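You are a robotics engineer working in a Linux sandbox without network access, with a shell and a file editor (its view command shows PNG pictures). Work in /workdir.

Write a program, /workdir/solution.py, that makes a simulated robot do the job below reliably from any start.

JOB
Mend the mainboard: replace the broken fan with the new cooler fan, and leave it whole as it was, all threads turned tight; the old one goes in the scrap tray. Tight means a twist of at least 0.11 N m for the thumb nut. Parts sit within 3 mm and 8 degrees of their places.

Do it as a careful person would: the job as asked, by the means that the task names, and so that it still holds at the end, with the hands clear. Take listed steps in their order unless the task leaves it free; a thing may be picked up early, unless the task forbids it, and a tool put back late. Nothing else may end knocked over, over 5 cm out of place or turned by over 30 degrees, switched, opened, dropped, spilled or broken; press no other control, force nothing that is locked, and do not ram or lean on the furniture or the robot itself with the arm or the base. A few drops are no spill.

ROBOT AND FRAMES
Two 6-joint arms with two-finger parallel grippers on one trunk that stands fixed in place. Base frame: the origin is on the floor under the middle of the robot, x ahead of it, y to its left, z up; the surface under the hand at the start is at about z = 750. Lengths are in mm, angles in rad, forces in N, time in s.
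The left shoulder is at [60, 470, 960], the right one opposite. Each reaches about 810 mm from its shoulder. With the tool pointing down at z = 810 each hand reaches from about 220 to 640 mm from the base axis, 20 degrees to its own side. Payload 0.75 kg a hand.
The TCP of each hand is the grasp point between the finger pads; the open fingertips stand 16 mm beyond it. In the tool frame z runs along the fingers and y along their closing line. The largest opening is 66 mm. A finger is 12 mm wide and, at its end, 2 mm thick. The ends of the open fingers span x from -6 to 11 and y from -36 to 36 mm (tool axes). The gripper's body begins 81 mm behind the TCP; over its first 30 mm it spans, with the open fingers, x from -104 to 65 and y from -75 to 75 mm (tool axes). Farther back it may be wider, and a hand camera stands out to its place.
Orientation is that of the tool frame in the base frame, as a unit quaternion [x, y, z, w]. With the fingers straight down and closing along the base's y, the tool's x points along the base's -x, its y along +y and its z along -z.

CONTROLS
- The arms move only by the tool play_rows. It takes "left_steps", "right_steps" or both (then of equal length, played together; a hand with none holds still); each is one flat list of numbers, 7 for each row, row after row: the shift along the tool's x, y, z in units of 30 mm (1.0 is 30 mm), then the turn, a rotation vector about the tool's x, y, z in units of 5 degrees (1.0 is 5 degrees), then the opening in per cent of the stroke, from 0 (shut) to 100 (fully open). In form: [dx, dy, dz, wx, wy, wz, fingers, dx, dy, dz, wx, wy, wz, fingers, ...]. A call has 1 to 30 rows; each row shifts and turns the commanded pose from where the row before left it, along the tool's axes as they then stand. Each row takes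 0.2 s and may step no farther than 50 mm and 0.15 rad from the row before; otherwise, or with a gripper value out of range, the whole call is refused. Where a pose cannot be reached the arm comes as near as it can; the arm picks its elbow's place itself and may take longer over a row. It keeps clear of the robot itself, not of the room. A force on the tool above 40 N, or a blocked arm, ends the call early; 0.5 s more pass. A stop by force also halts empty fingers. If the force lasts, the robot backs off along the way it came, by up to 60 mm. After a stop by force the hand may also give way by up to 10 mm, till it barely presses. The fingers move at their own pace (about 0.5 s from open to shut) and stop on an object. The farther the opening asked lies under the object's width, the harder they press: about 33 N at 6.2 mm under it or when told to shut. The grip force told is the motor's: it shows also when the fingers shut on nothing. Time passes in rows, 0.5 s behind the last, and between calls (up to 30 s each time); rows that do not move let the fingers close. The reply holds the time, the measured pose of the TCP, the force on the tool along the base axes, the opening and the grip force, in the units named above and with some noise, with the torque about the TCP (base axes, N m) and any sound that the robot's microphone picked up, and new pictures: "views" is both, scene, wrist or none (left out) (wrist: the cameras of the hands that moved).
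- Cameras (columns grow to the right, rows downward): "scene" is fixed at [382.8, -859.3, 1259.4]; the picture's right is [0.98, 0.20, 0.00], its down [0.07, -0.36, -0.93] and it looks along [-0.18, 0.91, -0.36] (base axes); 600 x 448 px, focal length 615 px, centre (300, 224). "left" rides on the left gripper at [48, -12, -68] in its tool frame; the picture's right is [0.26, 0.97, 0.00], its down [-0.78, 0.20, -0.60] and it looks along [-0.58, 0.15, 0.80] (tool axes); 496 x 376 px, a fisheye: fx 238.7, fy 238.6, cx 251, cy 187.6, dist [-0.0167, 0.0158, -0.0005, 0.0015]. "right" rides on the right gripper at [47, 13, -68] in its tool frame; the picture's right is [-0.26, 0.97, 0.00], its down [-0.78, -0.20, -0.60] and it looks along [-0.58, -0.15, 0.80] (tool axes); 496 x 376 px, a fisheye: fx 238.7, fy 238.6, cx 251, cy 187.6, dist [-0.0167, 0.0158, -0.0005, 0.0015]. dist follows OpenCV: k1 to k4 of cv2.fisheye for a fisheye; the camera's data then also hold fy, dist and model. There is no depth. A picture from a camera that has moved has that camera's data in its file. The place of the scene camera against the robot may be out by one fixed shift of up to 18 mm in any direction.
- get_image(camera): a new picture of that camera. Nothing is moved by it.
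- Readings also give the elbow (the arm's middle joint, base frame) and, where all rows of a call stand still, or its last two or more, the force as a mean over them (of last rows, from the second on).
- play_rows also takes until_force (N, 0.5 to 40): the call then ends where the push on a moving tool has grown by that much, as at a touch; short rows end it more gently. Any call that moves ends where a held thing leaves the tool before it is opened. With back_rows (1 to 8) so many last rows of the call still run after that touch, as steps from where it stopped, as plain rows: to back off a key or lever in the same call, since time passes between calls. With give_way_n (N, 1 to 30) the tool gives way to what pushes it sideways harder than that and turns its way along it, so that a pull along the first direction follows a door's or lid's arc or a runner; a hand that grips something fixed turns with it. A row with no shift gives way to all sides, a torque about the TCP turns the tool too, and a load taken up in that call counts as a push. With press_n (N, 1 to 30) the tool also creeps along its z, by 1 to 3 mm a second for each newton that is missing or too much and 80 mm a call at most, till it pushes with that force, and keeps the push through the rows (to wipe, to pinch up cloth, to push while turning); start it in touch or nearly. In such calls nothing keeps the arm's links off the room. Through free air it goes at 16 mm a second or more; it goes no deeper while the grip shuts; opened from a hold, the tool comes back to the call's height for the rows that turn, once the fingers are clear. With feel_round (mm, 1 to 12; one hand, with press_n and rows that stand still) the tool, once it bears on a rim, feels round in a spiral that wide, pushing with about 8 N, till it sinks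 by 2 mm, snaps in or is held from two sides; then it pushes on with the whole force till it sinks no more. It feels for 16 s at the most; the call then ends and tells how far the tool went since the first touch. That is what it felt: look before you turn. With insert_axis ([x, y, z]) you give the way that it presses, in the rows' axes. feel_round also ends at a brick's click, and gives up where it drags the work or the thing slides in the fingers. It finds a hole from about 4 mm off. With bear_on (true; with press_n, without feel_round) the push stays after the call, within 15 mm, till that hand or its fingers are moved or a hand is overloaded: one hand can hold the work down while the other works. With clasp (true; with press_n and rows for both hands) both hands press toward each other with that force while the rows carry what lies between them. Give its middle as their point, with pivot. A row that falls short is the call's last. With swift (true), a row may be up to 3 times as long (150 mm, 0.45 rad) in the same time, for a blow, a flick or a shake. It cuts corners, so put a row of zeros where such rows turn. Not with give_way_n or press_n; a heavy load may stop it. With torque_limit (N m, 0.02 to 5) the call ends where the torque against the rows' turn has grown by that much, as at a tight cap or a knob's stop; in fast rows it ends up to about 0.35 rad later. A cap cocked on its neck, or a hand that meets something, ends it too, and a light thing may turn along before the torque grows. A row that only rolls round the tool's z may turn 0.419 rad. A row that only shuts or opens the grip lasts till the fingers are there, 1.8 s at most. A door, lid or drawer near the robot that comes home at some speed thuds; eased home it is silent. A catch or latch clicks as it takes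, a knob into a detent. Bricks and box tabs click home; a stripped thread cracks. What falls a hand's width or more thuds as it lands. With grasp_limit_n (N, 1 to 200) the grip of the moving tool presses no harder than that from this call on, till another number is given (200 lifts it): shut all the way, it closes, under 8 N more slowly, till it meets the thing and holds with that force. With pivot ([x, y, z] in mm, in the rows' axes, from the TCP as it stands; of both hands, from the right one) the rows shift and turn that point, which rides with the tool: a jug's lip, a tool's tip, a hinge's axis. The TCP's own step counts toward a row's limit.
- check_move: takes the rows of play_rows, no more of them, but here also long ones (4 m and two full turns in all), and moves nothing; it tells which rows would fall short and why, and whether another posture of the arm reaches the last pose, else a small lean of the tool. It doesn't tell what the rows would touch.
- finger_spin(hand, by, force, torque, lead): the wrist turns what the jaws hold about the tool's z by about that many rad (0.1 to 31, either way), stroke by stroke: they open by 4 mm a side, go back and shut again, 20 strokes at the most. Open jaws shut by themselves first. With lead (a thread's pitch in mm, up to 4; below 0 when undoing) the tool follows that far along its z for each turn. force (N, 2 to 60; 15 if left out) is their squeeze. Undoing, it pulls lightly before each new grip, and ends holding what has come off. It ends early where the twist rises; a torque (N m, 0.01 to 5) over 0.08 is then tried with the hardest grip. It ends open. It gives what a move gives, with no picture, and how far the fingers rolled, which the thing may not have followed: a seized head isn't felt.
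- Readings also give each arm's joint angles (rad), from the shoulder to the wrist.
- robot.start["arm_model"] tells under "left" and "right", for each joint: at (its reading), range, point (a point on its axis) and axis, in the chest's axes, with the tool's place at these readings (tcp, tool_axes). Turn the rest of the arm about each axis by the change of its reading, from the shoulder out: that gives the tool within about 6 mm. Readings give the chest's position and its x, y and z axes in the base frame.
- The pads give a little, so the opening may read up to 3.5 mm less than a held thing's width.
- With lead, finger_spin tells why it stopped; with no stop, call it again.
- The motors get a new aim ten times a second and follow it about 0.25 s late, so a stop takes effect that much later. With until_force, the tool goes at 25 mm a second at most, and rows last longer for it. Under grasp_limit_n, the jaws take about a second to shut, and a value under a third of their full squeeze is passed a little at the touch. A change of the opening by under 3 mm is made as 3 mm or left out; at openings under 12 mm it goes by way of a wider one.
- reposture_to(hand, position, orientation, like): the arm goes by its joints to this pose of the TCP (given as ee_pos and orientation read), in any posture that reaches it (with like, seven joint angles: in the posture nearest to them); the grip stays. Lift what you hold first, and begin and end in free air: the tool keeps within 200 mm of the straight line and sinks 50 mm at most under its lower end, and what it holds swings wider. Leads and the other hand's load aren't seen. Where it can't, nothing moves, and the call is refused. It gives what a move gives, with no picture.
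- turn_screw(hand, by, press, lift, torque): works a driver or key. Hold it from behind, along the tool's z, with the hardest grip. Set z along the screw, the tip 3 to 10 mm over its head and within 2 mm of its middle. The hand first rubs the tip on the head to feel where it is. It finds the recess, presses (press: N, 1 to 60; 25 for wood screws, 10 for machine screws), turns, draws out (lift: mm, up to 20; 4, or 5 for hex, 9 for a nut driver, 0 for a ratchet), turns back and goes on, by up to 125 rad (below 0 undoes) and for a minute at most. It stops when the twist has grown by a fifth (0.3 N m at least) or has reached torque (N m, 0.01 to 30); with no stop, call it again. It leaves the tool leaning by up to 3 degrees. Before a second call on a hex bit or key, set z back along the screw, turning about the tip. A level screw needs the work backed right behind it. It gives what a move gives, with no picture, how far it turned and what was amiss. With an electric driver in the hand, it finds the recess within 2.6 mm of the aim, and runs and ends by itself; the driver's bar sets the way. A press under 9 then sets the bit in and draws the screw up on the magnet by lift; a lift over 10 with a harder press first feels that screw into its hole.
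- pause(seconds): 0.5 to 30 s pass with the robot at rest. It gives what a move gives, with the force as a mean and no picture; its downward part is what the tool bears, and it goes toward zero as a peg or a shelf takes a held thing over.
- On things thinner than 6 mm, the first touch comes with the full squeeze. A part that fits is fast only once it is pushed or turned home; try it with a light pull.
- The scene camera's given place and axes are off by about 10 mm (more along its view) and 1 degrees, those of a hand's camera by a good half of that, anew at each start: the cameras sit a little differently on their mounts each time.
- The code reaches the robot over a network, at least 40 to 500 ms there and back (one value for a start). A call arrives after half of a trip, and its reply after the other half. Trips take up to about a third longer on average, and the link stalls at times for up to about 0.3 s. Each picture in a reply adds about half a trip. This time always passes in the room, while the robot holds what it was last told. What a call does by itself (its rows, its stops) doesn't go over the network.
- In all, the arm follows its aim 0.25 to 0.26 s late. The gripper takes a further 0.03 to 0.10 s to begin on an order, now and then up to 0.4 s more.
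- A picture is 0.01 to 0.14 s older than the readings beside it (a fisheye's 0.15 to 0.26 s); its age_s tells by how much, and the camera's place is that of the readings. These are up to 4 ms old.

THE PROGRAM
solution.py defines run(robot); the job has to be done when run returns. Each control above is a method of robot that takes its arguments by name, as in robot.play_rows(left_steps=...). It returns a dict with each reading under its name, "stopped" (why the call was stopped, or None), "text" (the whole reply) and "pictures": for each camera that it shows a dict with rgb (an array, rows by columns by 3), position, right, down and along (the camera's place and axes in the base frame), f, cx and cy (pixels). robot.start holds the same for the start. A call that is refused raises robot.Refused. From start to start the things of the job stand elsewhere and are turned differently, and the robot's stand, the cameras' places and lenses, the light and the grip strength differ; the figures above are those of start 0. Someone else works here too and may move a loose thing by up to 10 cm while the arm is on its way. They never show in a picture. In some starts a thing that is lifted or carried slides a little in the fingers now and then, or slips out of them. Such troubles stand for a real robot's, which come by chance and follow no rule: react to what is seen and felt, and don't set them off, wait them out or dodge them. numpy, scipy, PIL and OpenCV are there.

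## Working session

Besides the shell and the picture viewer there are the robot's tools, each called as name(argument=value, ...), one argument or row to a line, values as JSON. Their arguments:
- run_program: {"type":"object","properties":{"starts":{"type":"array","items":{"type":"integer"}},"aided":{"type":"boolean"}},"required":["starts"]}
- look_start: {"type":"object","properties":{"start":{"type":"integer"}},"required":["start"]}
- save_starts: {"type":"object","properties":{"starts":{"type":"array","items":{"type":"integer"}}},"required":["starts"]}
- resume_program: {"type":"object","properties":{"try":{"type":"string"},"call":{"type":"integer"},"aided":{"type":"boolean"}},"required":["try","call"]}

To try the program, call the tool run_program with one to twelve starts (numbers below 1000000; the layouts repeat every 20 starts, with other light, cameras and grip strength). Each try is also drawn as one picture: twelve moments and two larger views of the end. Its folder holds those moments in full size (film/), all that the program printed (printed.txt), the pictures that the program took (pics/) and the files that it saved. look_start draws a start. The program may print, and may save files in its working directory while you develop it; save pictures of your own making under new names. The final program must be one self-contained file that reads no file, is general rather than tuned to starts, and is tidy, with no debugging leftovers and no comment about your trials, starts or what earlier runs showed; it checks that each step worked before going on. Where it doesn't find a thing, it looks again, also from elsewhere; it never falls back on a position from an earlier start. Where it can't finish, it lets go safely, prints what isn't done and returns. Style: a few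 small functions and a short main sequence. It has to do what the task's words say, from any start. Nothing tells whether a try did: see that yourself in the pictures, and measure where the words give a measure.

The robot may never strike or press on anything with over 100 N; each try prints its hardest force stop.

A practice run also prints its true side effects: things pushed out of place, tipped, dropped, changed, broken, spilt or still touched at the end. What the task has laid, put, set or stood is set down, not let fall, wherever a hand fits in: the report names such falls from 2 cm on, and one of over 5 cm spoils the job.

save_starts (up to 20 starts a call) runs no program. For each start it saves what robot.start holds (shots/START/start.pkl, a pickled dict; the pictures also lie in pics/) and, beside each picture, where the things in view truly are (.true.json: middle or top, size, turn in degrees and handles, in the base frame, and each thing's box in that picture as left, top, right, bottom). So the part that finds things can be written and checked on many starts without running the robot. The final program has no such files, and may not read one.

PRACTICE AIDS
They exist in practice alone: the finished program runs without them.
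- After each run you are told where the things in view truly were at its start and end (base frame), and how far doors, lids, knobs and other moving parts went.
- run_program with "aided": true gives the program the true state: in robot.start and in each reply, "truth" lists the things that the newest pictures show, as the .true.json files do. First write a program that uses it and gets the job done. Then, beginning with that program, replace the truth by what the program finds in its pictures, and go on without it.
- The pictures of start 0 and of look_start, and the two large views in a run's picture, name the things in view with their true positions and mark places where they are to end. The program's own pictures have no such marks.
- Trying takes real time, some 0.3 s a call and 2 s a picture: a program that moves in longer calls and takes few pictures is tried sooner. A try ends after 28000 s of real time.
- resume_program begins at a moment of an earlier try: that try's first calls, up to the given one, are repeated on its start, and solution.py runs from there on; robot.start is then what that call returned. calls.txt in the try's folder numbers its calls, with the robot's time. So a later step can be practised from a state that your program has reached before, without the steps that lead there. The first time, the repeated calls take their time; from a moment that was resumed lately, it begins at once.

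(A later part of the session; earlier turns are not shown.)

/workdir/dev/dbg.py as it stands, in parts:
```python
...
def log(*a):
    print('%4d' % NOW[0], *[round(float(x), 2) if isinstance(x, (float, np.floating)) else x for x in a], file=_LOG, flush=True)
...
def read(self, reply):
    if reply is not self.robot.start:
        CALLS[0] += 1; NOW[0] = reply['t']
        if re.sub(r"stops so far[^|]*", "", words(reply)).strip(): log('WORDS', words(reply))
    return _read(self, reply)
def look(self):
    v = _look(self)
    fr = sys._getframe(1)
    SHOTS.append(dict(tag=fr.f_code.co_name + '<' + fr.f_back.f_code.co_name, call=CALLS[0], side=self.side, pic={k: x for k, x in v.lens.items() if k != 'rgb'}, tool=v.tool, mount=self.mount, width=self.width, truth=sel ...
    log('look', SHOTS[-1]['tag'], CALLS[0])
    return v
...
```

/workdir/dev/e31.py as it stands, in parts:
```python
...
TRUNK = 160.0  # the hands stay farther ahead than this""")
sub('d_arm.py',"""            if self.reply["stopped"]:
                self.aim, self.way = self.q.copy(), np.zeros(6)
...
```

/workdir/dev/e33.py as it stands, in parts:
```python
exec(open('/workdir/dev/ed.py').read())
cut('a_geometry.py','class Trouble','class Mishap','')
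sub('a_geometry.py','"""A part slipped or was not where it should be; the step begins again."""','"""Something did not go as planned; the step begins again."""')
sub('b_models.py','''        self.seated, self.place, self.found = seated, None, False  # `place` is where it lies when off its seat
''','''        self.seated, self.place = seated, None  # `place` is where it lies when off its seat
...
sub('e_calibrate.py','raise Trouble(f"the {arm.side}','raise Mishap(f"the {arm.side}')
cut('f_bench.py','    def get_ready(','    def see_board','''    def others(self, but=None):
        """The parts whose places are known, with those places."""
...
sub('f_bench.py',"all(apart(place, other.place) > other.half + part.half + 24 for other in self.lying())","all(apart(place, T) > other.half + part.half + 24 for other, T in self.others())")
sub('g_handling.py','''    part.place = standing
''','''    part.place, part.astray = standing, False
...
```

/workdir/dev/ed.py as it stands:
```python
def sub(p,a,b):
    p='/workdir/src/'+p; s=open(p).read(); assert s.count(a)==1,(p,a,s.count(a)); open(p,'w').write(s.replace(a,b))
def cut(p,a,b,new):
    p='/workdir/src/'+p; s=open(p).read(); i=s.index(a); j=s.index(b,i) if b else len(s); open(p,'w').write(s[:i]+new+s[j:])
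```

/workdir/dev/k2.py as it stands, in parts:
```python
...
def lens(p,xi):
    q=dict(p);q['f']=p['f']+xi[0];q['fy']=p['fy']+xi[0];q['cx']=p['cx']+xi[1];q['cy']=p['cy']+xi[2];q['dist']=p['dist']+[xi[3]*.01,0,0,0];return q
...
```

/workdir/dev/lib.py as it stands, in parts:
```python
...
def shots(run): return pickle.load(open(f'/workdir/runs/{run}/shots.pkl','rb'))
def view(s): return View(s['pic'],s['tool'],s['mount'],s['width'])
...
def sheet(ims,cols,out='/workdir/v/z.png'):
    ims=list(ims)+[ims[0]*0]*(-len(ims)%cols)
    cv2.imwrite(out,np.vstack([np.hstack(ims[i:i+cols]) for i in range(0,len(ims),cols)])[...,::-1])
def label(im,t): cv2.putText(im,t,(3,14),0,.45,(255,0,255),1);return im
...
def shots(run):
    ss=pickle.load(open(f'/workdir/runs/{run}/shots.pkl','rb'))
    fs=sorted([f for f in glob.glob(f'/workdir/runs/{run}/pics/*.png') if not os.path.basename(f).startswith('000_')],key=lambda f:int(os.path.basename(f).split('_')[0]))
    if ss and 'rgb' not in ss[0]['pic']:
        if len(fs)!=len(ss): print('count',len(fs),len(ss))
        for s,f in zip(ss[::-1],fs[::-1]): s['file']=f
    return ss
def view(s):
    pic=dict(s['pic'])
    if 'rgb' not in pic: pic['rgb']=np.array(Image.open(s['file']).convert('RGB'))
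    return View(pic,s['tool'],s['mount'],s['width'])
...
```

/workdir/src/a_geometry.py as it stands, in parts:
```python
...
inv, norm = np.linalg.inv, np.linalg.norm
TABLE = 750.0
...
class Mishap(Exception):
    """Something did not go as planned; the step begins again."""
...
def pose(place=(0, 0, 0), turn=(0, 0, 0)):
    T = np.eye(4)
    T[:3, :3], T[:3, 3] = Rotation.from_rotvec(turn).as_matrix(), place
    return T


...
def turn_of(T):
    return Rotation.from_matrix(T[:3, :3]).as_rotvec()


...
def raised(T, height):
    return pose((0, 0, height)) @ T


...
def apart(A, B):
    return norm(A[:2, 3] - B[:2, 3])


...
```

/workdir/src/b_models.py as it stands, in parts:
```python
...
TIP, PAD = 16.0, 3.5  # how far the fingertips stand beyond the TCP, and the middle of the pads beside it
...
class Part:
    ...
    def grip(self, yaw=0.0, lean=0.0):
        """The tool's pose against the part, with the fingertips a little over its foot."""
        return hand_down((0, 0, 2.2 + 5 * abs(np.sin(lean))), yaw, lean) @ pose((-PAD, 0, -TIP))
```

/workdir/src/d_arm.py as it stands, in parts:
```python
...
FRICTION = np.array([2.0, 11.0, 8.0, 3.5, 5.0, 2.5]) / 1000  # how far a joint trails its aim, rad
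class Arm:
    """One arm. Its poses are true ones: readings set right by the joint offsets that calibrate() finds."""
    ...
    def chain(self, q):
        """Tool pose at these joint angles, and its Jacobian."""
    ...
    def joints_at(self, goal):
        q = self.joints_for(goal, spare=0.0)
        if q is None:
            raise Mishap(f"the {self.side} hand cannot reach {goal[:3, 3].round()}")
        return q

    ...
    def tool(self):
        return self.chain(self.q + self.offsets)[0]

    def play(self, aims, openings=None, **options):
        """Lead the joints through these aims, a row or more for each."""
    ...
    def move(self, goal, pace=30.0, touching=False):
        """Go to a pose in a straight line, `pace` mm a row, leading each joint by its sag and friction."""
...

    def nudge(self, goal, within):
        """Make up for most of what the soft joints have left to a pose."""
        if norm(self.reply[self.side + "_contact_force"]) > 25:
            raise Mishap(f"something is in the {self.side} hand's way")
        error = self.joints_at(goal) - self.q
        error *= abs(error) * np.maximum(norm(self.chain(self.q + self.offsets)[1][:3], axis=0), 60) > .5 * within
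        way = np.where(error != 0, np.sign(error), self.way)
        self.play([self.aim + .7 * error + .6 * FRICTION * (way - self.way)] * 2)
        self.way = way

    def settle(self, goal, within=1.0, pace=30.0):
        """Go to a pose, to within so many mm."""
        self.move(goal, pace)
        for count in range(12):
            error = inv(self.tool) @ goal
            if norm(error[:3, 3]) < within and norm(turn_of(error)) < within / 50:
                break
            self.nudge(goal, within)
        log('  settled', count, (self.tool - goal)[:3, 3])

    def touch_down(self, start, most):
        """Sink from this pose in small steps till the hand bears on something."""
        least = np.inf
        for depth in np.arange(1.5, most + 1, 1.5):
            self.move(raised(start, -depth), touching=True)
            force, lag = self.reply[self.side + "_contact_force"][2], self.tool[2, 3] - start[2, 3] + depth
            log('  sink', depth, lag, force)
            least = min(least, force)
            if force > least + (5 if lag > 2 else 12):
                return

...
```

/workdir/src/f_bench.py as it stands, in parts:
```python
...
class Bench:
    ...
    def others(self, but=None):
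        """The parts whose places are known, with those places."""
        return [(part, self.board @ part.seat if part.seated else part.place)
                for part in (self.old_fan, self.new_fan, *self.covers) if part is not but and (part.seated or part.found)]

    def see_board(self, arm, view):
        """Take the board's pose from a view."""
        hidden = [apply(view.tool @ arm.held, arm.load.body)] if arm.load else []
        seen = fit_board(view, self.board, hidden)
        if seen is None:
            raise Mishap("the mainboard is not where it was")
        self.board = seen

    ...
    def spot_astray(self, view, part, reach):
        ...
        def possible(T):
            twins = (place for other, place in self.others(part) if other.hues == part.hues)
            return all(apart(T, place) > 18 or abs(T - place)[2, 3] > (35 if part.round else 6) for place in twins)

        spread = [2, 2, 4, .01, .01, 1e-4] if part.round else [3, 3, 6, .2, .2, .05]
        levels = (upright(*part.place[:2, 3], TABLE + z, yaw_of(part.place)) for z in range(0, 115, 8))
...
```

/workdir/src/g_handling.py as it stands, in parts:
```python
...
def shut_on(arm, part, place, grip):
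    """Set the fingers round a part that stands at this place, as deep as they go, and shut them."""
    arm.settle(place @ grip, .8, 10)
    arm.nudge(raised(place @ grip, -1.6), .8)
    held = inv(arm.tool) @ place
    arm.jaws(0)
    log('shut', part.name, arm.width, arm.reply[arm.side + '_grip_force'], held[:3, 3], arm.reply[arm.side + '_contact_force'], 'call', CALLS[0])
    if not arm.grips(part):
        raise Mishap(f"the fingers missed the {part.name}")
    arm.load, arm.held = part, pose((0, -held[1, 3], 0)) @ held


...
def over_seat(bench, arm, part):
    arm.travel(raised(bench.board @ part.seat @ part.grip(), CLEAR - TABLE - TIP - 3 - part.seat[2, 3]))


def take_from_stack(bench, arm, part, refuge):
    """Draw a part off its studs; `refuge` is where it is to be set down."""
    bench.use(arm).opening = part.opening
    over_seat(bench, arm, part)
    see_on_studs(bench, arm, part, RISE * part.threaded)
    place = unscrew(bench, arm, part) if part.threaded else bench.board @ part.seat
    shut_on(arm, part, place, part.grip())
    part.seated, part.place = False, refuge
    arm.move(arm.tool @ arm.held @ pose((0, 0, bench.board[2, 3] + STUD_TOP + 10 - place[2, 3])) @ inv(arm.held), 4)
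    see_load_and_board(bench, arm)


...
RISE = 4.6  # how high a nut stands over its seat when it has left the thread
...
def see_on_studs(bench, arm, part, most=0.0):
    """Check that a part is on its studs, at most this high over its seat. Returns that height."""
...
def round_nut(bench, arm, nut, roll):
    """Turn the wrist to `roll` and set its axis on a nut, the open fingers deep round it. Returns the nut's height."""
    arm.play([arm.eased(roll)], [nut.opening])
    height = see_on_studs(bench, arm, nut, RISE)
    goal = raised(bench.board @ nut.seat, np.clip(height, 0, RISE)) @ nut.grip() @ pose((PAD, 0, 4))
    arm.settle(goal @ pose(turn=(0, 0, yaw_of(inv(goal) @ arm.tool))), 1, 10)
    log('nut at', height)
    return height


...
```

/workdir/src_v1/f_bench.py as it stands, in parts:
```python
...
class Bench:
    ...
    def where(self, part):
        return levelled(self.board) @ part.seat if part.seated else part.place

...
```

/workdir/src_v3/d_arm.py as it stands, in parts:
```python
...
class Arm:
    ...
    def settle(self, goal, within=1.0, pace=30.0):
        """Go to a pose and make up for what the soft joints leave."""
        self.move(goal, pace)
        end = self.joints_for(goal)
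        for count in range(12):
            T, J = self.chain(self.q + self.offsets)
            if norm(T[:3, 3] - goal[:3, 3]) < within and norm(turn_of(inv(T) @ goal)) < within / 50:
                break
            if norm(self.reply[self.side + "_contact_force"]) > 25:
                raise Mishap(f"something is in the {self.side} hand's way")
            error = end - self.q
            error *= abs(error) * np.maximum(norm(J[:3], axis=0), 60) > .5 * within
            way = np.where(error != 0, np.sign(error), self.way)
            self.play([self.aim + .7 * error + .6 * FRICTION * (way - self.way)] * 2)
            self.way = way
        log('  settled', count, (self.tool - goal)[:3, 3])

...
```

```bash
cd /workdir; python3 - <<'EOF'
import glob,re,collections,numpy as np
R=collections.defaultdict(list)
for f in glob.glob('/workdir/runs/02[23]*/log.txt'):
    for l in open(f):
        m=re.search(r'\d seat (\D+) \[(.*)\]',l)
        if m: R[m.group(1)].append([float(x) for x in m.group(2).split()][:3])
for k,x in R.items(): x=np.array(x);print(k,len(x),x.mean(0).round(2),x.std(0).round(2),x.min(0),x.max(0))
R=collections.defaultdict(list)
for f in glob.glob('/workdir/runs/025*/log.txt'):
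    L=open(f).read().splitlines()
    for i,l in enumerate(L):
        m=re.search(r'\d shut (\D+) [\d.]+ [\d.]+ \[(.*?)\] \[(.*?)\]',l)
        if m:
            z=float(m.group(2).split()[2]); 
            n=re.search(r'fit \D+ ([\d.]+) \d+ \[(.*)\]',L[i+2])
            if n: R[m.group(1)].append([z-16,z-16-float(n.group(2).split()[2]),float(m.group(3).split(',')[2])])
for k,x in R.items(): x=np.array(x);print(k,x.T.round(1))
EOF
```

```text
cooler fan 15 [ 0.25 -0.42 -0.99] [0.29 0.19 0.53] [-0.2  -0.79 -1.83] [ 0.92 -0.1  -0.09]
air duct 15 [ 0.46 -0.26 -0.96] [0.37 0.28 0.19] [-0.09 -0.64 -1.28] [ 1.03  0.2  -0.7 ]
dust filter 15 [-0.   -0.14  0.  ] [0.4  0.3  0.39] [-0.71 -0.59 -0.56] [0.8  0.49 0.86]
grille 15 [-0.23 -0.11 -0.17] [0.26 0.22 0.62] [-0.61 -0.48 -1.09] [0.29 0.43 1.61]
spacer 30 [-0.04 -0.01  0.17] [0.27 0.31 0.68] [-0.52 -0.47 -1.24] [0.5  0.62 1.22]
thumb nut 27 [-0.34  0.12  0.89] [0.16 0.13 0.43] [-0.6  -0.15 -0.31] [0.02 0.37 1.65]
thumb nut [[ 1.6  1.   0.   1.5  2.5  2.4  0.2  1.3  1.4 -0.2  1.4  0.8]
 [ 1.  -0.  -0.6  1.   2.1  1.5 -0.4  1.6  0.9 -0.4  0.2 -0. ]
 [ 0.2 -0.1 -0.3  0.2  0.2  0.6 -0.3  0.1 -0.2  0.2  0.  -0.4]]
spacer [[ 2.5  1.8  1.7  0.3  1.8  1.7  0.8  3.3  1.7  1.7  1. ]
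 [ 3.   1.5  1.6  0.1  3.1  2.5  2.1  4.3  2.3  2.3  0.9]
 [ 1.2  0.2 -0.9  0.   0.2 -0.1 -0.9 -0.3  0.3  0.7  0.5]]
grille [[ 1.5  2.3  2.2  2.1  3.6]
 [ 1.7  2.7  3.1  2.7  3.8]
 [ 0.1 -0.3 -0.1  0.6  1.2]]
dust filter [[ 0.5  1.3  2.8  0.9  1.2]
 [ 0.6  1.1  2.8  1.3  1. ]
 [ 0.6 -0.4  0.1  0.3  0. ]]
air duct [[ 2.7  1.6  2.3  1.2]
 [ 2.6  1.9  2.4  1.8]
 [ 0.5  0.5 -0.1  0.6]]
broken fan [[ 2.3  2.   2.9]
 [ 2.5  2.7  3.1]
 [-0.5  0.  -0.6]]
```

```bash
cd /workdir; python3 - <<'EOF'
import glob,re,collections,numpy as np
for f in sorted(glob.glob('/workdir/runs/023*/log.txt')):
    x=[];inc=[];prev=None
    for l in open(f):
        m=re.search(r'sink ([-\d.]+) ([-\d.]+) ([-\d.]+)',l)
        if m:
            d,lag,F=map(float,m.groups())
            if d<=4.5: x.append(F)
            if prev and d>prev[0] and lag>prev[1]+1 and lag>1.5: inc.append(F-prev[2])
            prev=(d,lag,F)
    print(f[-15:-8],len(x),np.percentile(x,[0,25,50,75,95]).round(1),np.percentile(inc,[5,50,95,100]).round(1))
EOF
```

```text
start18 51 [ 1.   2.8  3.7  4.7 11. ] [0.5 3.8 8.8 9.7]
start19 29 [-5.   2.2  2.8  3.2  3.6] [-2.   4.3  8.7 11.2]
start20 68 [-2.7  2.9  3.8 10.1 14.7] [-0.7  4.2 11.6 13.8]
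start22 45 [-2.3  2.   2.7  3.5  8.3] [-0.1  4.   9.   9.6]
start23 42 [0.8 2.7 3.  3.8 9.2] [-0.1  3.6  9.4 13.4]
start24 42 [-0.5  2.5  3.   4.  10.2] [ 2.4  4.6 19.2 24.4]
start26 45 [-0.2  1.9  2.8  3.2  8.5] [-1.2  3.7 10.2 13.2]
start27 39 [0.  2.4 3.2 3.6 9.4] [-4.2  4.2 11.4 11.6]
start28 36 [-3.1  2.4  3.4  4.1 16.7] [-4.1  1.8  9.6  9.8]
start29 42 [-3.1  2.5  3.1  3.6  7.6] [-0.   4.5  8.9  9.1]
start30 42 [-0.9  2.1  2.7  3.2  8.7] [-3.4  3.5 11.7 13.7]
start31 42 [-1.6  2.2  2.8  3.3  6.2] [-0.2  2.7  9.1 10. ]
```

```bash
cd /workdir; cat > dev/e34.py <<'EOF'
exec(open('/workdir/dev/ed.py').read())
cut('d_arm.py','    def nudge(','    def touch_down','''    def settle(self, goal, within=1.0, pace=30.0):
        """Go to a pose and make up for what the soft joints leave, unless the hand comes to bear just short of it."""
        self.move(goal, pace)
        end = self.joints_at(goal)
        for count in range(12):
            T, J = self.chain(self.q + self.offsets)
            left, force = norm(T[:3, 3] - goal[:3, 3]), self.reply[self.side + "_contact_force"]
            if left < (3 if force[2] > 10 else within) and norm(turn_of(inv(T) @ goal)) < .02:
                break
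            if norm(force) > 25:
                raise Mishap(f"something is in the {self.side} hand's way")
            error = end - self.q
            error *= abs(error) * np.maximum(norm(J[:3], axis=0), 60) > .5 * within
            way = np.where(error != 0, np.sign(error), self.way)
            self.play([self.aim + .7 * error + .6 * FRICTION * (way - self.way)] * 2)
            self.way = way
        log('  settled', count, (self.tool - goal)[:3, 3], force)

''')
sub('d_arm.py',"norm(turn_of(inv(T) @ goal)) < .02:","norm(turn_of(inv(T) @ goal)) < within / 50:")
sub('b_models.py','(0, 0, 2.2 + 5 *','(0, 0, 1.2 + 5 *')
sub('g_handling.py','''    """Set the fingers round a part that stands at this place, as deep as they go, and shut them."""
    arm.settle(place @ grip, .8, 10)
    arm.nudge(raised(place @ grip, -1.6), .8)
''','''    """Set the fingers round a part that stands at this place, and shut them."""
    arm.settle(place @ grip, .8, 10)
''')
sub('g_handling.py','pose((PAD, 0, 4))','pose((PAD, 0, 3))')
sub('g_handling.py','CLEAR - TABLE - TIP - 3 - part','CLEAR - TABLE - TIP - 2 - part')
sub('g_handling.py','    see_on_studs(bench, arm, part, RISE * part.threaded)\n    place = unscrew','    bench.see_board(arm, arm.look())\n    place = unscrew')
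sub('f_bench.py','''            twins = (place for other, place in self.others(part) if other.hues == part.hues)
            return all(apart(T, place) > 18 or abs(T - place)[2, 3] > (35 if part.round else 6) for place in twins)

''','''            return all(apart(T, place) > 13 or abs(T - place)[2, 3] > (35 if part.round else 6) for place in taken)

        taken = [place for other, place in self.others(part) if other.hues == part.hues]
        taken += [self.board @ part.seat] * part.threaded  # a nut on its stud is not to be pulled
''')
EOF
python3 dev/e34.py; cat > dev/exp_slip.py <<'EOF'
# deliberate slips: open the fingers a little in mid travel, for chosen carries
_travel = Arm.travel
PLAN = {}
def travel(self, goal):
    part = self.load
    caller = sys._getframe(1).f_code.co_name
    key = (part.name if part else None, caller)
    if part and PLAN.get(key):
        share, height = PLAN[key].pop()
        T = self.tool.copy(); T[:2, 3] += share * (goal - T)[:2, 3]
        _travel(self, T)
        if height is not None: self.move(raised(self.tool, TABLE + height + 17 - self.tool[2, 3]), 10)
        log('SLIP', part.name, share, height)
        w = self.width
        try: self.play([self.aim] * 4, [w + 5] * 4)
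        except Mishap: pass
        self.play([self.aim] * 4, [0] * 4)
    return _travel(self, goal)
Arm.travel = travel
_run2 = run
def run(robot):
    k = int(open('/workdir/dev/slip.txt').read()) + int(abs(robot.start['left_ee_pos'][0] + robot.start['left_ee_pos'][2]) * 10)
    rng = np.random.default_rng(k)
    PLAN[('grille', 'set_down')] = [(rng.uniform(.3, .7), None if rng.random() < .5 else 70)]
    PLAN[('dust filter', 'set_down')] = [(rng.uniform(0, .06), None)]
    PLAN[('spacer', 'set_down')] = [(rng.uniform(.35, .6), 40)]
    PLAN[('thumb nut', 'over_seat')] = [(rng.uniform(.85, .95), None)]
    PLAN[('air duct', 'over_seat')] = [(rng.uniform(.3, .55), 60)]
    _run2(robot)
EOF
echo 0 > dev/slip.txt; python3 build.py dev/dbg.py dev/exp_slip.py
```

```text
1230 lines
```

run_program(
  starts=[19,20,28,31],
  aided=true,
)

```text
start 19: the program ran to its end; ended at 1031 s after 423 calls; force stops 0; side effects: none; picture: runs/026_start19/film.png
truly, at the start (base frame, mm): mainboard middle [388.0, -135.0, 805.0], turned -86.0 degrees; cooler fan middle [432.0, 14.0, 757.0], turned -85.0 degrees; air duct middle [388.0, -135.0, 820.0], turned -86.0 degrees; dust filter middle [388.0, -135.0, 831.0], turned -86.0 degrees; fan grille middle [388.0, -135.0, 840.0], turned -86.0 degrees; brass spacer middle [366.0, -117.0, 849.0], turned -86.0 degrees; brass spacer middle [409.0, -153.0, 849.0], turned -86.0 degrees; thumb nut middle [366.0, -117.0, 860.0], turned -86.0 degrees; thumb nut middle [409.0, -153.0, 860.0], turned -86.0 degrees; broken fan middle [388.0, -135.0, 805.0], turned -86.0 degrees; scrap top [390.0, 135.0, 754.0], turned -92.0 degrees; scrap tray middle [390.0, 135.0, 765.0], turned -92.0 degrees; patch lead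 middle [602.0, 9.0, 753.0]
truly, at the end (base frame, mm): mainboard middle [387.0, -135.0, 805.0], turned -86.0 degrees; cooler fan middle [432.0, 14.0, 757.0], turned -85.0 degrees; air duct middle [387.0, -135.0, 820.0], turned -86.0 degrees; dust filter middle [387.0, -135.0, 831.0], turned -86.0 degrees; fan grille middle [387.0, -136.0, 840.0], turned -86.0 degrees; brass spacer middle [365.0, -117.0, 849.0], turned -86.0 degrees; brass spacer middle [386.0, -198.0, 781.0], turned 93.0 degrees; thumb nut middle [359.0, -326.0, 756.0], turned -138.0 degrees; thumb nut middle [392.0, -295.0, 756.0], turned -127.0 degrees; broken fan middle [387.0, -135.0, 805.0], turned -86.0 degrees; scrap top [390.0, 135.0, 754.0], turned -92.0 degrees; cross screwdriver middle [535.0, -605.0, 765.0], turned -86.0 degrees; hard drive middle [592.0, -445.0, 760.0], turned -89.0 degrees; usb stick middle [600.0, -620.0, 754.0], turned -80.0 degrees; dock clone button middle [659.0, -535.0, 777.0], slid to -0.0 (shut 0.0, open 2.0); hard drive middle [593.0, -316.0, 760.0], turned -91.0 degrees
truly, parts that move: label print button slides from 0 (shut) to 2 (open) mm: -0 at the start, -0 to -0 on the way, -0 at the end; cable test button slides from 0 (shut) to 2 (open) mm: -0 at the start, -0 to -0 on the way, -0 at the end; dock clone button slides from 0 (shut) to 2 (open) mm: -0 at the start, -0 to -0 on the way, -0 at the end; dock test button slides from 0 (shut) to 2 (open) mm: -0 at the start, -0 to -0 on the way, -0 at the end; dock erase button slides from 0 (shut) to 2 (open) mm: -0 at the start, -0 to -0 on the way, -0 at the end
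Mishap: the spacer has slipped.
Mishap: the spacer is not to be seen.
Mishap: the spacer is not to be seen.
Mishap: the spacer is not to be seen.
Mishap: the spacer is not to be seen.
Mishap: the spacer is not to be seen.
Mishap: the spacer is not where it was.
Mishap: the spacer is not where it was.
Mishap: the spacer is not where it was.
Mishap: the spacer is not to be seen.
Not done: lay_aside (spacer), lay_aside (spacer), lay_aside (grille), lay_aside (dust filter), lay_aside (air duct), scrap (broken fan), put_on (cooler fan), put_on (air duct), put_on (dust filter), put_on (grille), put_on (spacer), put_on (spacer), put_on (thumb nut), put_on (thumb nut)

start 20: the program ran to its end; ended at 1091 s after 495 calls; force stops 0; side effects: none; picture: runs/026_start20/film.png
truly, at the start (base frame, mm): mainboard middle [288.0, -144.0, 805.0], turned -90.0 degrees; cooler fan middle [345.0, 142.0, 757.0], turned -86.0 degrees; air duct middle [288.0, -144.0, 820.0], turned -90.0 degrees; dust filter middle [288.0, -144.0, 831.0], turned -90.0 degrees; fan grille middle [288.0, -144.0, 840.0], turned -90.0 degrees; brass spacer middle [268.0, -124.0, 849.0], turned -90.0 degrees; brass spacer middle [308.0, -164.0, 849.0], turned -90.0 degrees; thumb nut middle [268.0, -124.0, 860.0], turned -90.0 degrees; thumb nut middle [308.0, -164.0, 860.0], turned -90.0 degrees; broken fan middle [288.0, -144.0, 805.0], turned -90.0 degrees; scrap top [265.0, 242.0, 754.0], turned 133.0 degrees; hard drive middle [492.0, -35.0, 760.0], turned -88.0 degrees; cross screwdriver middle [435.0, -455.0, 765.0], turned -86.0 degrees; usb stick middle [500.0, -470.0, 754.0], turned -80.0 degrees; dock erase button middle [559.0, -475.0, 777.0], slid to -0.0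 (shut 0.0, open 2.0); dock test button middle [559.0, -430.0, 777.0], slid to -0.0 (shut 0.0, open 2.0)
truly, at the end (base frame, mm): 
truly, parts that move: dock erase button slides from 0 (shut) to 2 (open) mm: -0 at the start, -0 to -0 on the way, -0 at the end; dock test button slides from 0 (shut) to 2 (open) mm: -0 at the start, -0 to -0 on the way, -0 at the end; dock clone button slides from 0 (shut) to 2 (open) mm: -0 at the start, -0 to -0 on the way, -0 at the end
Mishap: the spacer has slipped.
Mishap: the grille has slipped.
Mishap: the dust filter has slipped.
Mishap: the dust filter is not where it was.
Mishap: there is no way to move the dust filter to a free place.
Mishap: there is no way to move the dust filter to a free place.
Mishap: there is no way to move the dust filter to a free place.
Mishap: there is no way to move the dust filter to a free place.
Mishap: there is no way to move the dust filter to a free place.
Mishap: there is no way to move the dust filter to a free place.
Mishap: there is no way to move the dust filter to a free place.
Mishap: there is no way to move the dust filter to a free place.
Not done: lay_aside (dust filter), lay_aside (air duct), scrap (broken fan), put_on (cooler fan), put_on (air duct), put_on (dust filter), put_on (grille), put_on (spacer), put_on (spacer), put_on (thumb nut), put_on (thumb nut)

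start 28: the program ran to its end; ended at 1012 s after 472 calls; force stops 0; side effects: none; picture: runs/026_start28/film.png
truly, at the start (base frame, mm): mainboard middle [322.0, -256.0, 805.0], turned -107.0 degrees; cooler fan middle [370.0, 5.0, 757.0], turned -82.0 degrees; air duct middle [322.0, -256.0, 820.0], turned -107.0 degrees; dust filter middle [322.0, -256.0, 831.0], turned -107.0 degrees; fan grille middle [322.0, -256.0, 840.0], turned -107.0 degrees; brass spacer middle [308.0, -231.0, 849.0], turned -107.0 degrees; brass spacer middle [335.0, -281.0, 849.0], turned -107.0 degrees; thumb nut middle [308.0, -231.0, 860.0], turned -107.0 degrees; thumb nut middle [335.0, -281.0, 860.0], turned -107.0 degrees; broken fan middle [322.0, -256.0, 805.0], turned -107.0 degrees; scrap top [352.0, 93.0, 754.0], turned -167.0 degrees; scrap tray middle [352.0, 93.0, 765.0], turned -167.0 degrees; hard drive middle [542.0, -445.0, 760.0], turned -89.0 degrees; hard drive middle [543.0, -316.0, 760.0], turned -91.0 degrees; patch lead middle [552.0, 9.0, 753.0]; cross screwdriver middle [485.0, -605.0, 765.0], turned -86.0 degrees
truly, at the end (base frame, mm): 
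truly, parts that move: dock clone button slides from 0 (shut) to 2 (open) mm: -0 at the start, -0 to -0 on the way, -0 at the end; dock test button slides from 0 (shut) to 2 (open) mm: -0 at the start, -0 to -0 on the way, -0 at the end
Mishap: the spacer has slipped.
Mishap: the grille has slipped.
Mishap: the dust filter has slipped.
Mishap: the dust filter is not where it was.
Mishap: the dust filter is not where it was.
Mishap: the dust filter is not where it was.
Mishap: there is no way to move the dust filter to a free place.
Mishap: there is no way to move the dust filter to a free place.
Mishap: there is no way to move the dust filter to a free place.
Mishap: there is no way to move the dust filter to a free place.
Mishap: there is no way to move the dust filter to a free place.
Mishap: there is no way to move the dust filter to a free place.
Not done: lay_aside (dust filter), lay_aside (air duct), scrap (broken fan), put_on (cooler fan), put_on (air duct), put_on (dust filter), put_on (grille), put_on (spacer), put_on (spacer), put_on (thumb nut), put_on (thumb nut)

start 31: the program ran to its end; ended at 2035 s after 1249 calls; force stops 1, the hardest at 40 N; side effects: none; picture: runs/026_start31/film.png
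truly, at the start (base frame, mm): mainboard middle [328.0, -119.0, 805.0], turned -81.0 degrees; cooler fan middle [363.0, 71.0, 757.0], turned -81.0 degrees; air duct middle [328.0, -119.0, 820.0], turned -81.0 degrees; dust filter middle [328.0, -119.0, 831.0], turned -81.0 degrees; fan grille middle [328.0, -119.0, 840.0], turned -81.0 degrees; brass spacer middle [305.0, -103.0, 849.0], turned -81.0 degrees; brass spacer middle [351.0, -136.0, 849.0], turned -81.0 degrees; thumb nut middle [305.0, -103.0, 860.0], turned -81.0 degrees; thumb nut middle [351.0, -136.0, 860.0], turned -81.0 degrees; broken fan middle [328.0, -119.0, 805.0], turned -81.0 degrees; scrap top [340.0, 185.0, 754.0], turned -92.0 degrees; scrap tray middle [340.0, 185.0, 765.0], turned -92.0 degrees; hard drive middle [543.0, -266.0, 760.0], turned -91.0 degrees; hard drive middle [542.0, -135.0, 760.0], turned -89.0 degrees; patch lead middle [553.0, 59.0, 753.0]; hard drive middle [542.0, -395.0, 760.0], turned -89.0 degrees
truly, at the end (base frame, mm): mainboard middle [327.0, -121.0, 805.0], turned -81.0 degrees; cooler fan middle [326.0, -121.0, 805.0], turned -81.0 degrees; air duct middle [327.0, -121.0, 820.0], turned 99.0 degrees; dust filter middle [327.0, -121.0, 831.0], turned -81.0 degrees; fan grille middle [327.0, -121.0, 840.0], turned -81.0 degrees; brass spacer middle [304.0, -105.0, 849.0], turned -81.0 degrees; brass spacer middle [349.0, -138.0, 849.0], turned 120.0 degrees; thumb nut middle [304.0, -105.0, 860.0], turned -165.0 degrees; thumb nut middle [350.0, -137.0, 860.0], turned -172.0 degrees; broken fan middle [342.0, 179.0, 761.0], turned -77.0 degrees; scrap top [340.0, 185.0, 754.0], turned -92.0 degrees; cross screwdriver middle [485.0, -555.0, 765.0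], turned -86.0 degrees; scrap tray middle [340.0, 185.0, 765.0], turned -92.0 degrees; usb stick middle [550.0, -570.0, 754.0], turned -80.0 degrees; hard drive middle [542.0, -395.0, 760.0], turned -89.0 degrees; dock clone button middle [609.0, -485.0, 777.0], slid to -0.0 (shut 0.0, open 2.0)
truly, parts that move: dock clone button slides from 0 (shut) to 2 (open) mm: -0 at the start, -0 to -0 on the way, -0 at the end; dock test button slides from 0 (shut) to 2 (open) mm: -0 at the start, -0 to -0 on the way, -0 at the end; label print button slides from 0 (shut) to 2 (open) mm: -0 at the start, -0 to -0 on the way, -0 at the end; dock erase button slides from 0 (shut) to 2 (open) mm: -0 at the start, -0 to -0 on the way, -0 at the end
Mishap: the spacer has slipped.
Mishap: the grille has slipped.
Mishap: the dust filter has slipped.
Mishap: the broken fan is not where it was.
Mishap: the scrap tray is not where it was.
Mishap: the scrap tray is not where it was.
Mishap: the scrap tray is not where it was.
Mishap: the air duct has slipped.
Mishap: stopped in row 4 (right hand): the force on the tool passed its limit at 40 N (the readings are from after the stop); the commanded pose is now the measured one.
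The fan is replaced and both thumb nuts are tight.
```

```bash
cd /workdir; f(){ grep -A$3 -m1 "SLIP $2" runs/026_start$1/log.txt | grep -v "peaks\|settled\|sink\|  board\|WORDS stops" | cut -c1-170; }; f 19 spacer 420 | grep -v "look look_at\|find_board" | head -70; echo; f 20 dust 120 | head -40; echo; f 28 dust 150 | head -50
```

```text
 488 SLIP spacer 0.46 40
 491 MISHAP the spacer has slipped call 242
 492 dropped spacer [ 393.54 -211.9   806.5    -7.14  179.37   -0.26]
 502 ===== lay_aside spacer call 247
 508   fit spacer 0.68 3 None
 514   fit spacer 0.68 3 None
 519   fit spacer 0.68 3 None
 525   fit spacer 0.68 3 None
 531   fit spacer 0.68 3 None
 538   fit spacer 0.68 3 None
 548   fit spacer 0.68 3 None
 558   fit spacer 0.68 3 None
 558 MISHAP the spacer is not to be seen call 265
 570 ===== lay_aside spacer call 269
 576   fit spacer 0.68 3 None
 581   fit spacer 0.68 3 None
 587   fit spacer 0.68 3 None
 592   fit spacer 0.68 3 None
 599   fit spacer 0.68 3 None
 605   fit spacer 0.68 3 None
 616   fit spacer 0.68 3 None
 626   fit spacer 0.68 3 None
 626 MISHAP the spacer is not to be seen call 287
 638 ===== lay_aside spacer call 291
 644   fit spacer 0.68 3 None
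 649   fit spacer 0.68 3 None
 655   fit spacer 0.68 3 None
 660   fit spacer 0.68 3 None
 667   fit spacer 0.68 3 None
 673   fit spacer 0.68 3 None
 684   fit spacer 0.68 3 None

 812 SLIP dust filter 0.05 None
 816 MISHAP the dust filter has slipped call 422
 817 dropped dust filter [ 294.57 -152.    889.02   -4.99  179.03   -0.65]
 825 look find_board<recover 427
 829 look see_on_studs<recover 429
 829   fit dust filter 0.5 11 None
 829 seat dust filter None
 829 ===== lay_aside dust filter call 429
 835 look look_at<views_round 431
 835   fit dust filter 0.68 3 None
 845 look look_at<views_round 433
 845   fit dust filter 0.87 3 [186.7  -53.47  11.86  -0.92  27.07  -5.06]
 845 seen dust filter [ 473.13 -186.57  838.65   -1.48   27.04   -2.75] True
 856 look look_at<free_places 435
 856 shift dust filter right [ 272.9  -469.15  750.19    0.      0.      2.35] [  0.25   0.    18.57   0.   168.54   0.  ]
 862 look take_from_bench<shift 437
 862   fit dust filter 0.68 3 None
 862 MISHAP the dust filter is not where it was call 437
 873 look find_board<recover 441
 873 ===== lay_aside dust filter call 441
 879 look look_at<views_round 443
 879   fit dust filter 0.78 1 [160.8  195.28  77.9   -0.35  -5.1    8.41]
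 879 seen dust filter [659.48   1.09 828.02   0.05  22.     5.63] True
 879 MISHAP there is no way to move the dust filter to a free place call 443
 895 look find_board<recover 447
 895 ===== lay_aside dust filter call 447
 907 look look_at<views_round 450
 907   fit dust filter 0.79 3 [ 1.93  1.67 -2.01 16.53 16.12 -1.61]
 907 seen dust filter [660.35   2.9  825.46  15.4   38.76   0.81] True
 907 MISHAP there is no way to move the dust filter to a free place call 450
 924 look find_board<recover 454
 924 ===== lay_aside dust filter call 454
 936 look look_at<views_round 457

 715 SLIP dust filter 0.02 None
 718 MISHAP the dust filter has slipped call 389
 719 dropped dust filter [ 324.38 -265.77  890.29   23.46  177.88   -0.39]
 726 look find_board<recover 394
 730 look see_on_studs<recover 396
 730   fit dust filter 0.5 11 None
 730 seat dust filter None
 730 ===== lay_aside dust filter call 396
 735 look look_at<views_round 398
 735   fit dust filter 0.68 3 None
 744 look look_at<views_round 400
 744   fit dust filter 0.68 3 None
 755 look look_at<views_round 402
 755   fit dust filter 0.69 3 [200.91 -81.01  14.93  -3.03  10.74  13.55]
 755 seen dust filter [ 492.21 -388.31  841.65   -1.59   11.02   -1.54] True
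 764 look look_at<free_places 404
 764 shift dust filter right [ 379.75 -425.26  750.12    0.      0.    -15.14] [  3.5   0.   17.2   0.  180.    0. ]
 769 look take_from_bench<shift 406
 769   fit dust filter 0.68 3 None
 769 MISHAP the dust filter is not where it was call 406
 780 look find_board<recover 410
 780 ===== lay_aside dust filter call 410
 787 look look_at<views_round 412
 787   fit dust filter 0.91 2 [143.02  -2.52  30.4    2.3    8.47   3.53]
 787 seen dust filter [ 638.3  -394.28  844.28    1.16   19.5     1.64] True
 797 look look_at<free_places 414
 797 shift dust filter right [ 373.36 -457.62  750.12    0.      0.    -15.22] [ -6.15   0.    19.2    0.   145.62   0.  ]
 802 look take_from_bench<shift 416
 802   fit dust filter 0.68 3 None
 802 MISHAP the dust filter is not where it was call 416
 815 look find_board<recover 421
 815 ===== lay_aside dust filter call 421
 821 look look_at<views_round 423
 821   fit dust filter 0.68 3 None
 831 look look_at<views_round 425
```

```bash
cd /workdir; grep -v "peaks\|settled\|sink\|  board\|WORDS stops\|slide" runs/026_start31/log.txt | sed -n '/===== scrap/,/===== put_on cooler/p' | cut -c1-170 | head -70;  grep -v "peaks\|sink\|  board\|WORDS stops" runs/026_start31/log.txt | grep -B14 -A3 "MISHAP stopped" | cut -c1-170
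```

```text
 773 ===== scrap broken fan call 417
 783 look look_at<views_round 421
 783   tray 0.96 [339. 180. 768.] 0.0
 792 look look_at<free_places 424
 792 shift broken fan right [284.    32.   748.49   0.     0.     9.43] [  3.5   0.   17.2   0.  180.    0. ]
 797 look take_from_stack<shift 426
 802 shut broken fan 48.7 33.1 [ 2.94 -0.08 16.88] [-2.8, -3.8, 0.2] call 429
 808 look see_load_and_board<take_from_stack 431
 808   fit broken fan 0.79 0 [-0.82 -0.02 -0.22 -0.27 -0.   -0.19]
 815 look set_down<shift 435
 815   fit broken fan 0.81 0 [ 0.22  0.01 -0.18  0.22 -0.47  0.1 ]
 828 down broken fan [-0.17  2.47 -1.22  0.    0.   -0.69] [3.3, 8.1, 10.8]
 832 look set_down<shift 450
 832   fit broken fan 0.88 0 [ 0.89 -0.71 -1.14 -0.12 -0.85  0.07]
 832 seen broken fan [283.41  33.84 746.13   0.     0.     8.8 ] False
 848 look take_from_bench<scrap 455
 848   fit broken fan 0.8 0 [-1.16  0.12  3.07 -0.1   0.16 -0.5 ]
 848 seen broken fan [284.24  33.78 749.2    0.     0.     8.31] False
 851 look take_from_bench<scrap 457
 851   fit broken fan 0.94 0 [-0.39 -0.3   0.81  0.28  0.13  0.65]
 851 seen broken fan [235.94  56.4  750.     0.     0.    13.95] False
 851 MISHAP the broken fan is not where it was call 457
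 871 look find_board<recover 463
 871 ===== scrap broken fan call 463
 882 look take_from_bench<scrap 466
 882   fit broken fan 0.76 0 [-0.46 -0.3  -0.75  0.01  0.07 -0.3 ]
 882 seen broken fan [235.57  55.99 749.25   0.     0.    13.65] False
 885 look take_from_bench<scrap 468
 885   fit broken fan 0.85 0 [-0.22 -0.22  0.59 -0.14  0.36  0.1 ]
 885 seen broken fan [235.4   55.73 749.84   0.     0.    13.75] False
 889 shut broken fan 48.7 32.9 [ 2.53 -0.08 18.12] [-1.1, 3.0, -0.4] call 470
 891 look take_from_bench<scrap 472
 891   fit broken fan 0.85 0 [ 0.14  0.11  0.05 -0.35  0.25  0.36]
 897 look scrap<persist 475
 897   tray 0.29 [336. 180. 768.] 0.0
 897 MISHAP the scrap tray is not where it was call 475
 902 look set_down<empty_hands 478
 902   fit broken fan 0.84 0 [-0.   -0.03  0.04 -0.16  0.13 -0.08]
 912 down broken fan [-0.11  0.47 -0.12  0.    0.   -0.34] [-0.8, 3.6, 8.0]
 916 look set_down<empty_hands 490
 916   fit broken fan 0.88 0 [-0.25  0.39  0.38 -0.11  0.64 -0.06]
 916 seen broken fan [234.85  56.48 750.1    0.     0.    13.34] False
 931 look find_board<recover 495
 931 ===== scrap broken fan call 495
 940 look look_at<views_round 498
 940   tray 0.96 [339. 180. 768.] 0.0
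 946 look take_from_bench<scrap 500
 946   fit broken fan 0.73 0 [ 0.14 -0.58  0.3  -0.02  0.04 -0.12]
 946 seen broken fan [235.13  55.95 750.4    0.     0.    13.22] False
 949 look take_from_bench<scrap 502
 949   fit broken fan 0.85 0 [-0.26  0.2  -0.58 -0.27  0.39 -0.18]
 949 seen broken fan [235.83  55.09 749.82   0.     0.    13.04] False
 955 shut broken fan 48.7 32.6 [ 2.86 -0.21 17.56] [1.1, -1.9, 4.2] call 506
 958 look take_from_bench<scrap 508
 958   fit broken fan 0.87 0 [-0.75  0.13 -0.03 -0.01  0.54  0.24]
 963 look scrap<persist 511
 963   tray 0.28 [339. 180. 768.] 0.0
 963 MISHAP the scrap tray is not where it was call 511
 968 look set_down<empty_hands 514
 968   fit broken fan 0.88 0 [ 0.04  0.02 -0.05  0.08 -0.21 -0.08]
 979 down broken fan [-0.8   0.43 -0.32  0.    0.   -0.38] [-2.3, 5.5, 9.3]
 983 look set_down<empty_hands 527
 983   fit broken fan 0.88 0 [ 0.21 -0.04  0.27 -0.17 -0.1   0.13]
 983 seen broken fan [235.18  54.34 749.77   0.     0.    12.79] False
 998 look find_board<recover 532
 998 ===== scrap broken fan call 532
1007 look look_at<views_round 535
1007   tray 0.96 [336. 177. 768.] 0.0
1014 look take_from_bench<scrap 537
1014   fit broken fan 0.72 0 [-0.38 -0.16  0.45  0.01  0.1   0.3 ]
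1594 look see_on_studs<put_on 954
1594   fit spacer 0.71 0 [-0.01  0.08 -0.28 -0.04 -0.01 -0.  ]
1594 seat spacer [-0.01  0.08 -0.28 -0.04 -0.01 -0.  ]
1594 ===== put_on thumb nut call 954
1598 look take_from_bench<put_on 956
1598   fit thumb nut 0.85 0 [ 0.32 -0.12  0.01 -0.01 -0.11  0.  ]
1598 seen thumb nut [ 331.24 -322.38  749.37    0.      0.      9.28] False
1601 look take_from_bench<put_on 958
1601   fit thumb nut 0.98 0 [-0.47  0.32  0.27 -0.07  0.33 -0.  ]
1601 seen thumb nut [ 330.72 -322.14  749.64    0.      0.      9.28] False
1603   settled 0 [-0.3   0.58 -0.29] [0.1, -0.2, 2.7]
1604 shut thumb nut 16.7 32.6 [ 3.2  -0.63 16.93] [1.5, 1.1, -0.8] call 960
1606 look take_from_bench<put_on 962
1606   fit thumb nut 0.85 0 [-0.02 -0.    0.03  0.23  0.63 -0.  ]
1613 MISHAP stopped in row 4 (right hand): the force on the tool passed its limit at 40 N (the readings are from after the stop); the commanded pose is now the measured o
1623 look set_down<empty_hands 970
1623   fit thumb nut 0.85 0 [-1.    0.11  2.62 -0.1   2.3   0.  ]
1627   settled 2 [-1.06 -0.12 -0.93] [-2.5, -1.1, 2.3]
```

```bash
cd /workdir; cat > dev/v1.py <<'EOF'
exec(open('/workdir/dev/lib.py').read())
ims=[]
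for a in sys.argv[1:]:
    run,call=a.split(':'); s=[s for s in shots(run) if s['call']==int(call)][0]
    ims.append(label(view(s).lens['rgb'].copy(),a))
    print(a,s['tag'],[(t['name'],t.get('centre'),t.get('tilt')) for t in s['truth'] or [] if any(k in t['name'] for k in('filter','spacer','tray'))])
sheet(ims,3 if len(ims)>4 else 2)
EOF
python3 dev/v1.py 026_start31:475 026_start20:429 026_start20:431 026_start28:398 026_start19:249 026_start28:412; grep -h "  tray" runs/02[23]*/log.txt | awk '{print $3}' | xargs
```

```text
026_start31:475 scrap<persist [('dust filter', [302.0, -362.0, 754.0], 0), ('brass spacer', [386.0, -303.0, 755.0], 0), ('brass spacer', [308.0, -286.0, 755.0], 180), ('scrap tray', [340.0, 185.0, 765.0], 0)]
026_start20:429 see_on_studs<recover []
026_start20:431 look_at<views_round []
026_start28:398 look_at<views_round []
026_start19:249 look_at<views_round [('dust filter', [387.0, -135.0, 831.0], 0), ('brass spacer', [365.0, -117.0, 849.0], 0), ('brass spacer', [386.0, -198.0, 781.0], 105), ('scrap tray', [390.0, 135.0, 765.0], 0)]
026_start28:412 look_at<views_round []
0.74 0.55 0.95 0.54 0.84 0.62 0.81 0.45 0.93 0.43 0.93 0.62 0.6 0.52 0.94 0.48 0.84 0.45 0.88 0.53 0.99 0.53 0.94 0.51 0.76 0.43 0.98 0.61 0.97 0.51 0.95 0.47
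```

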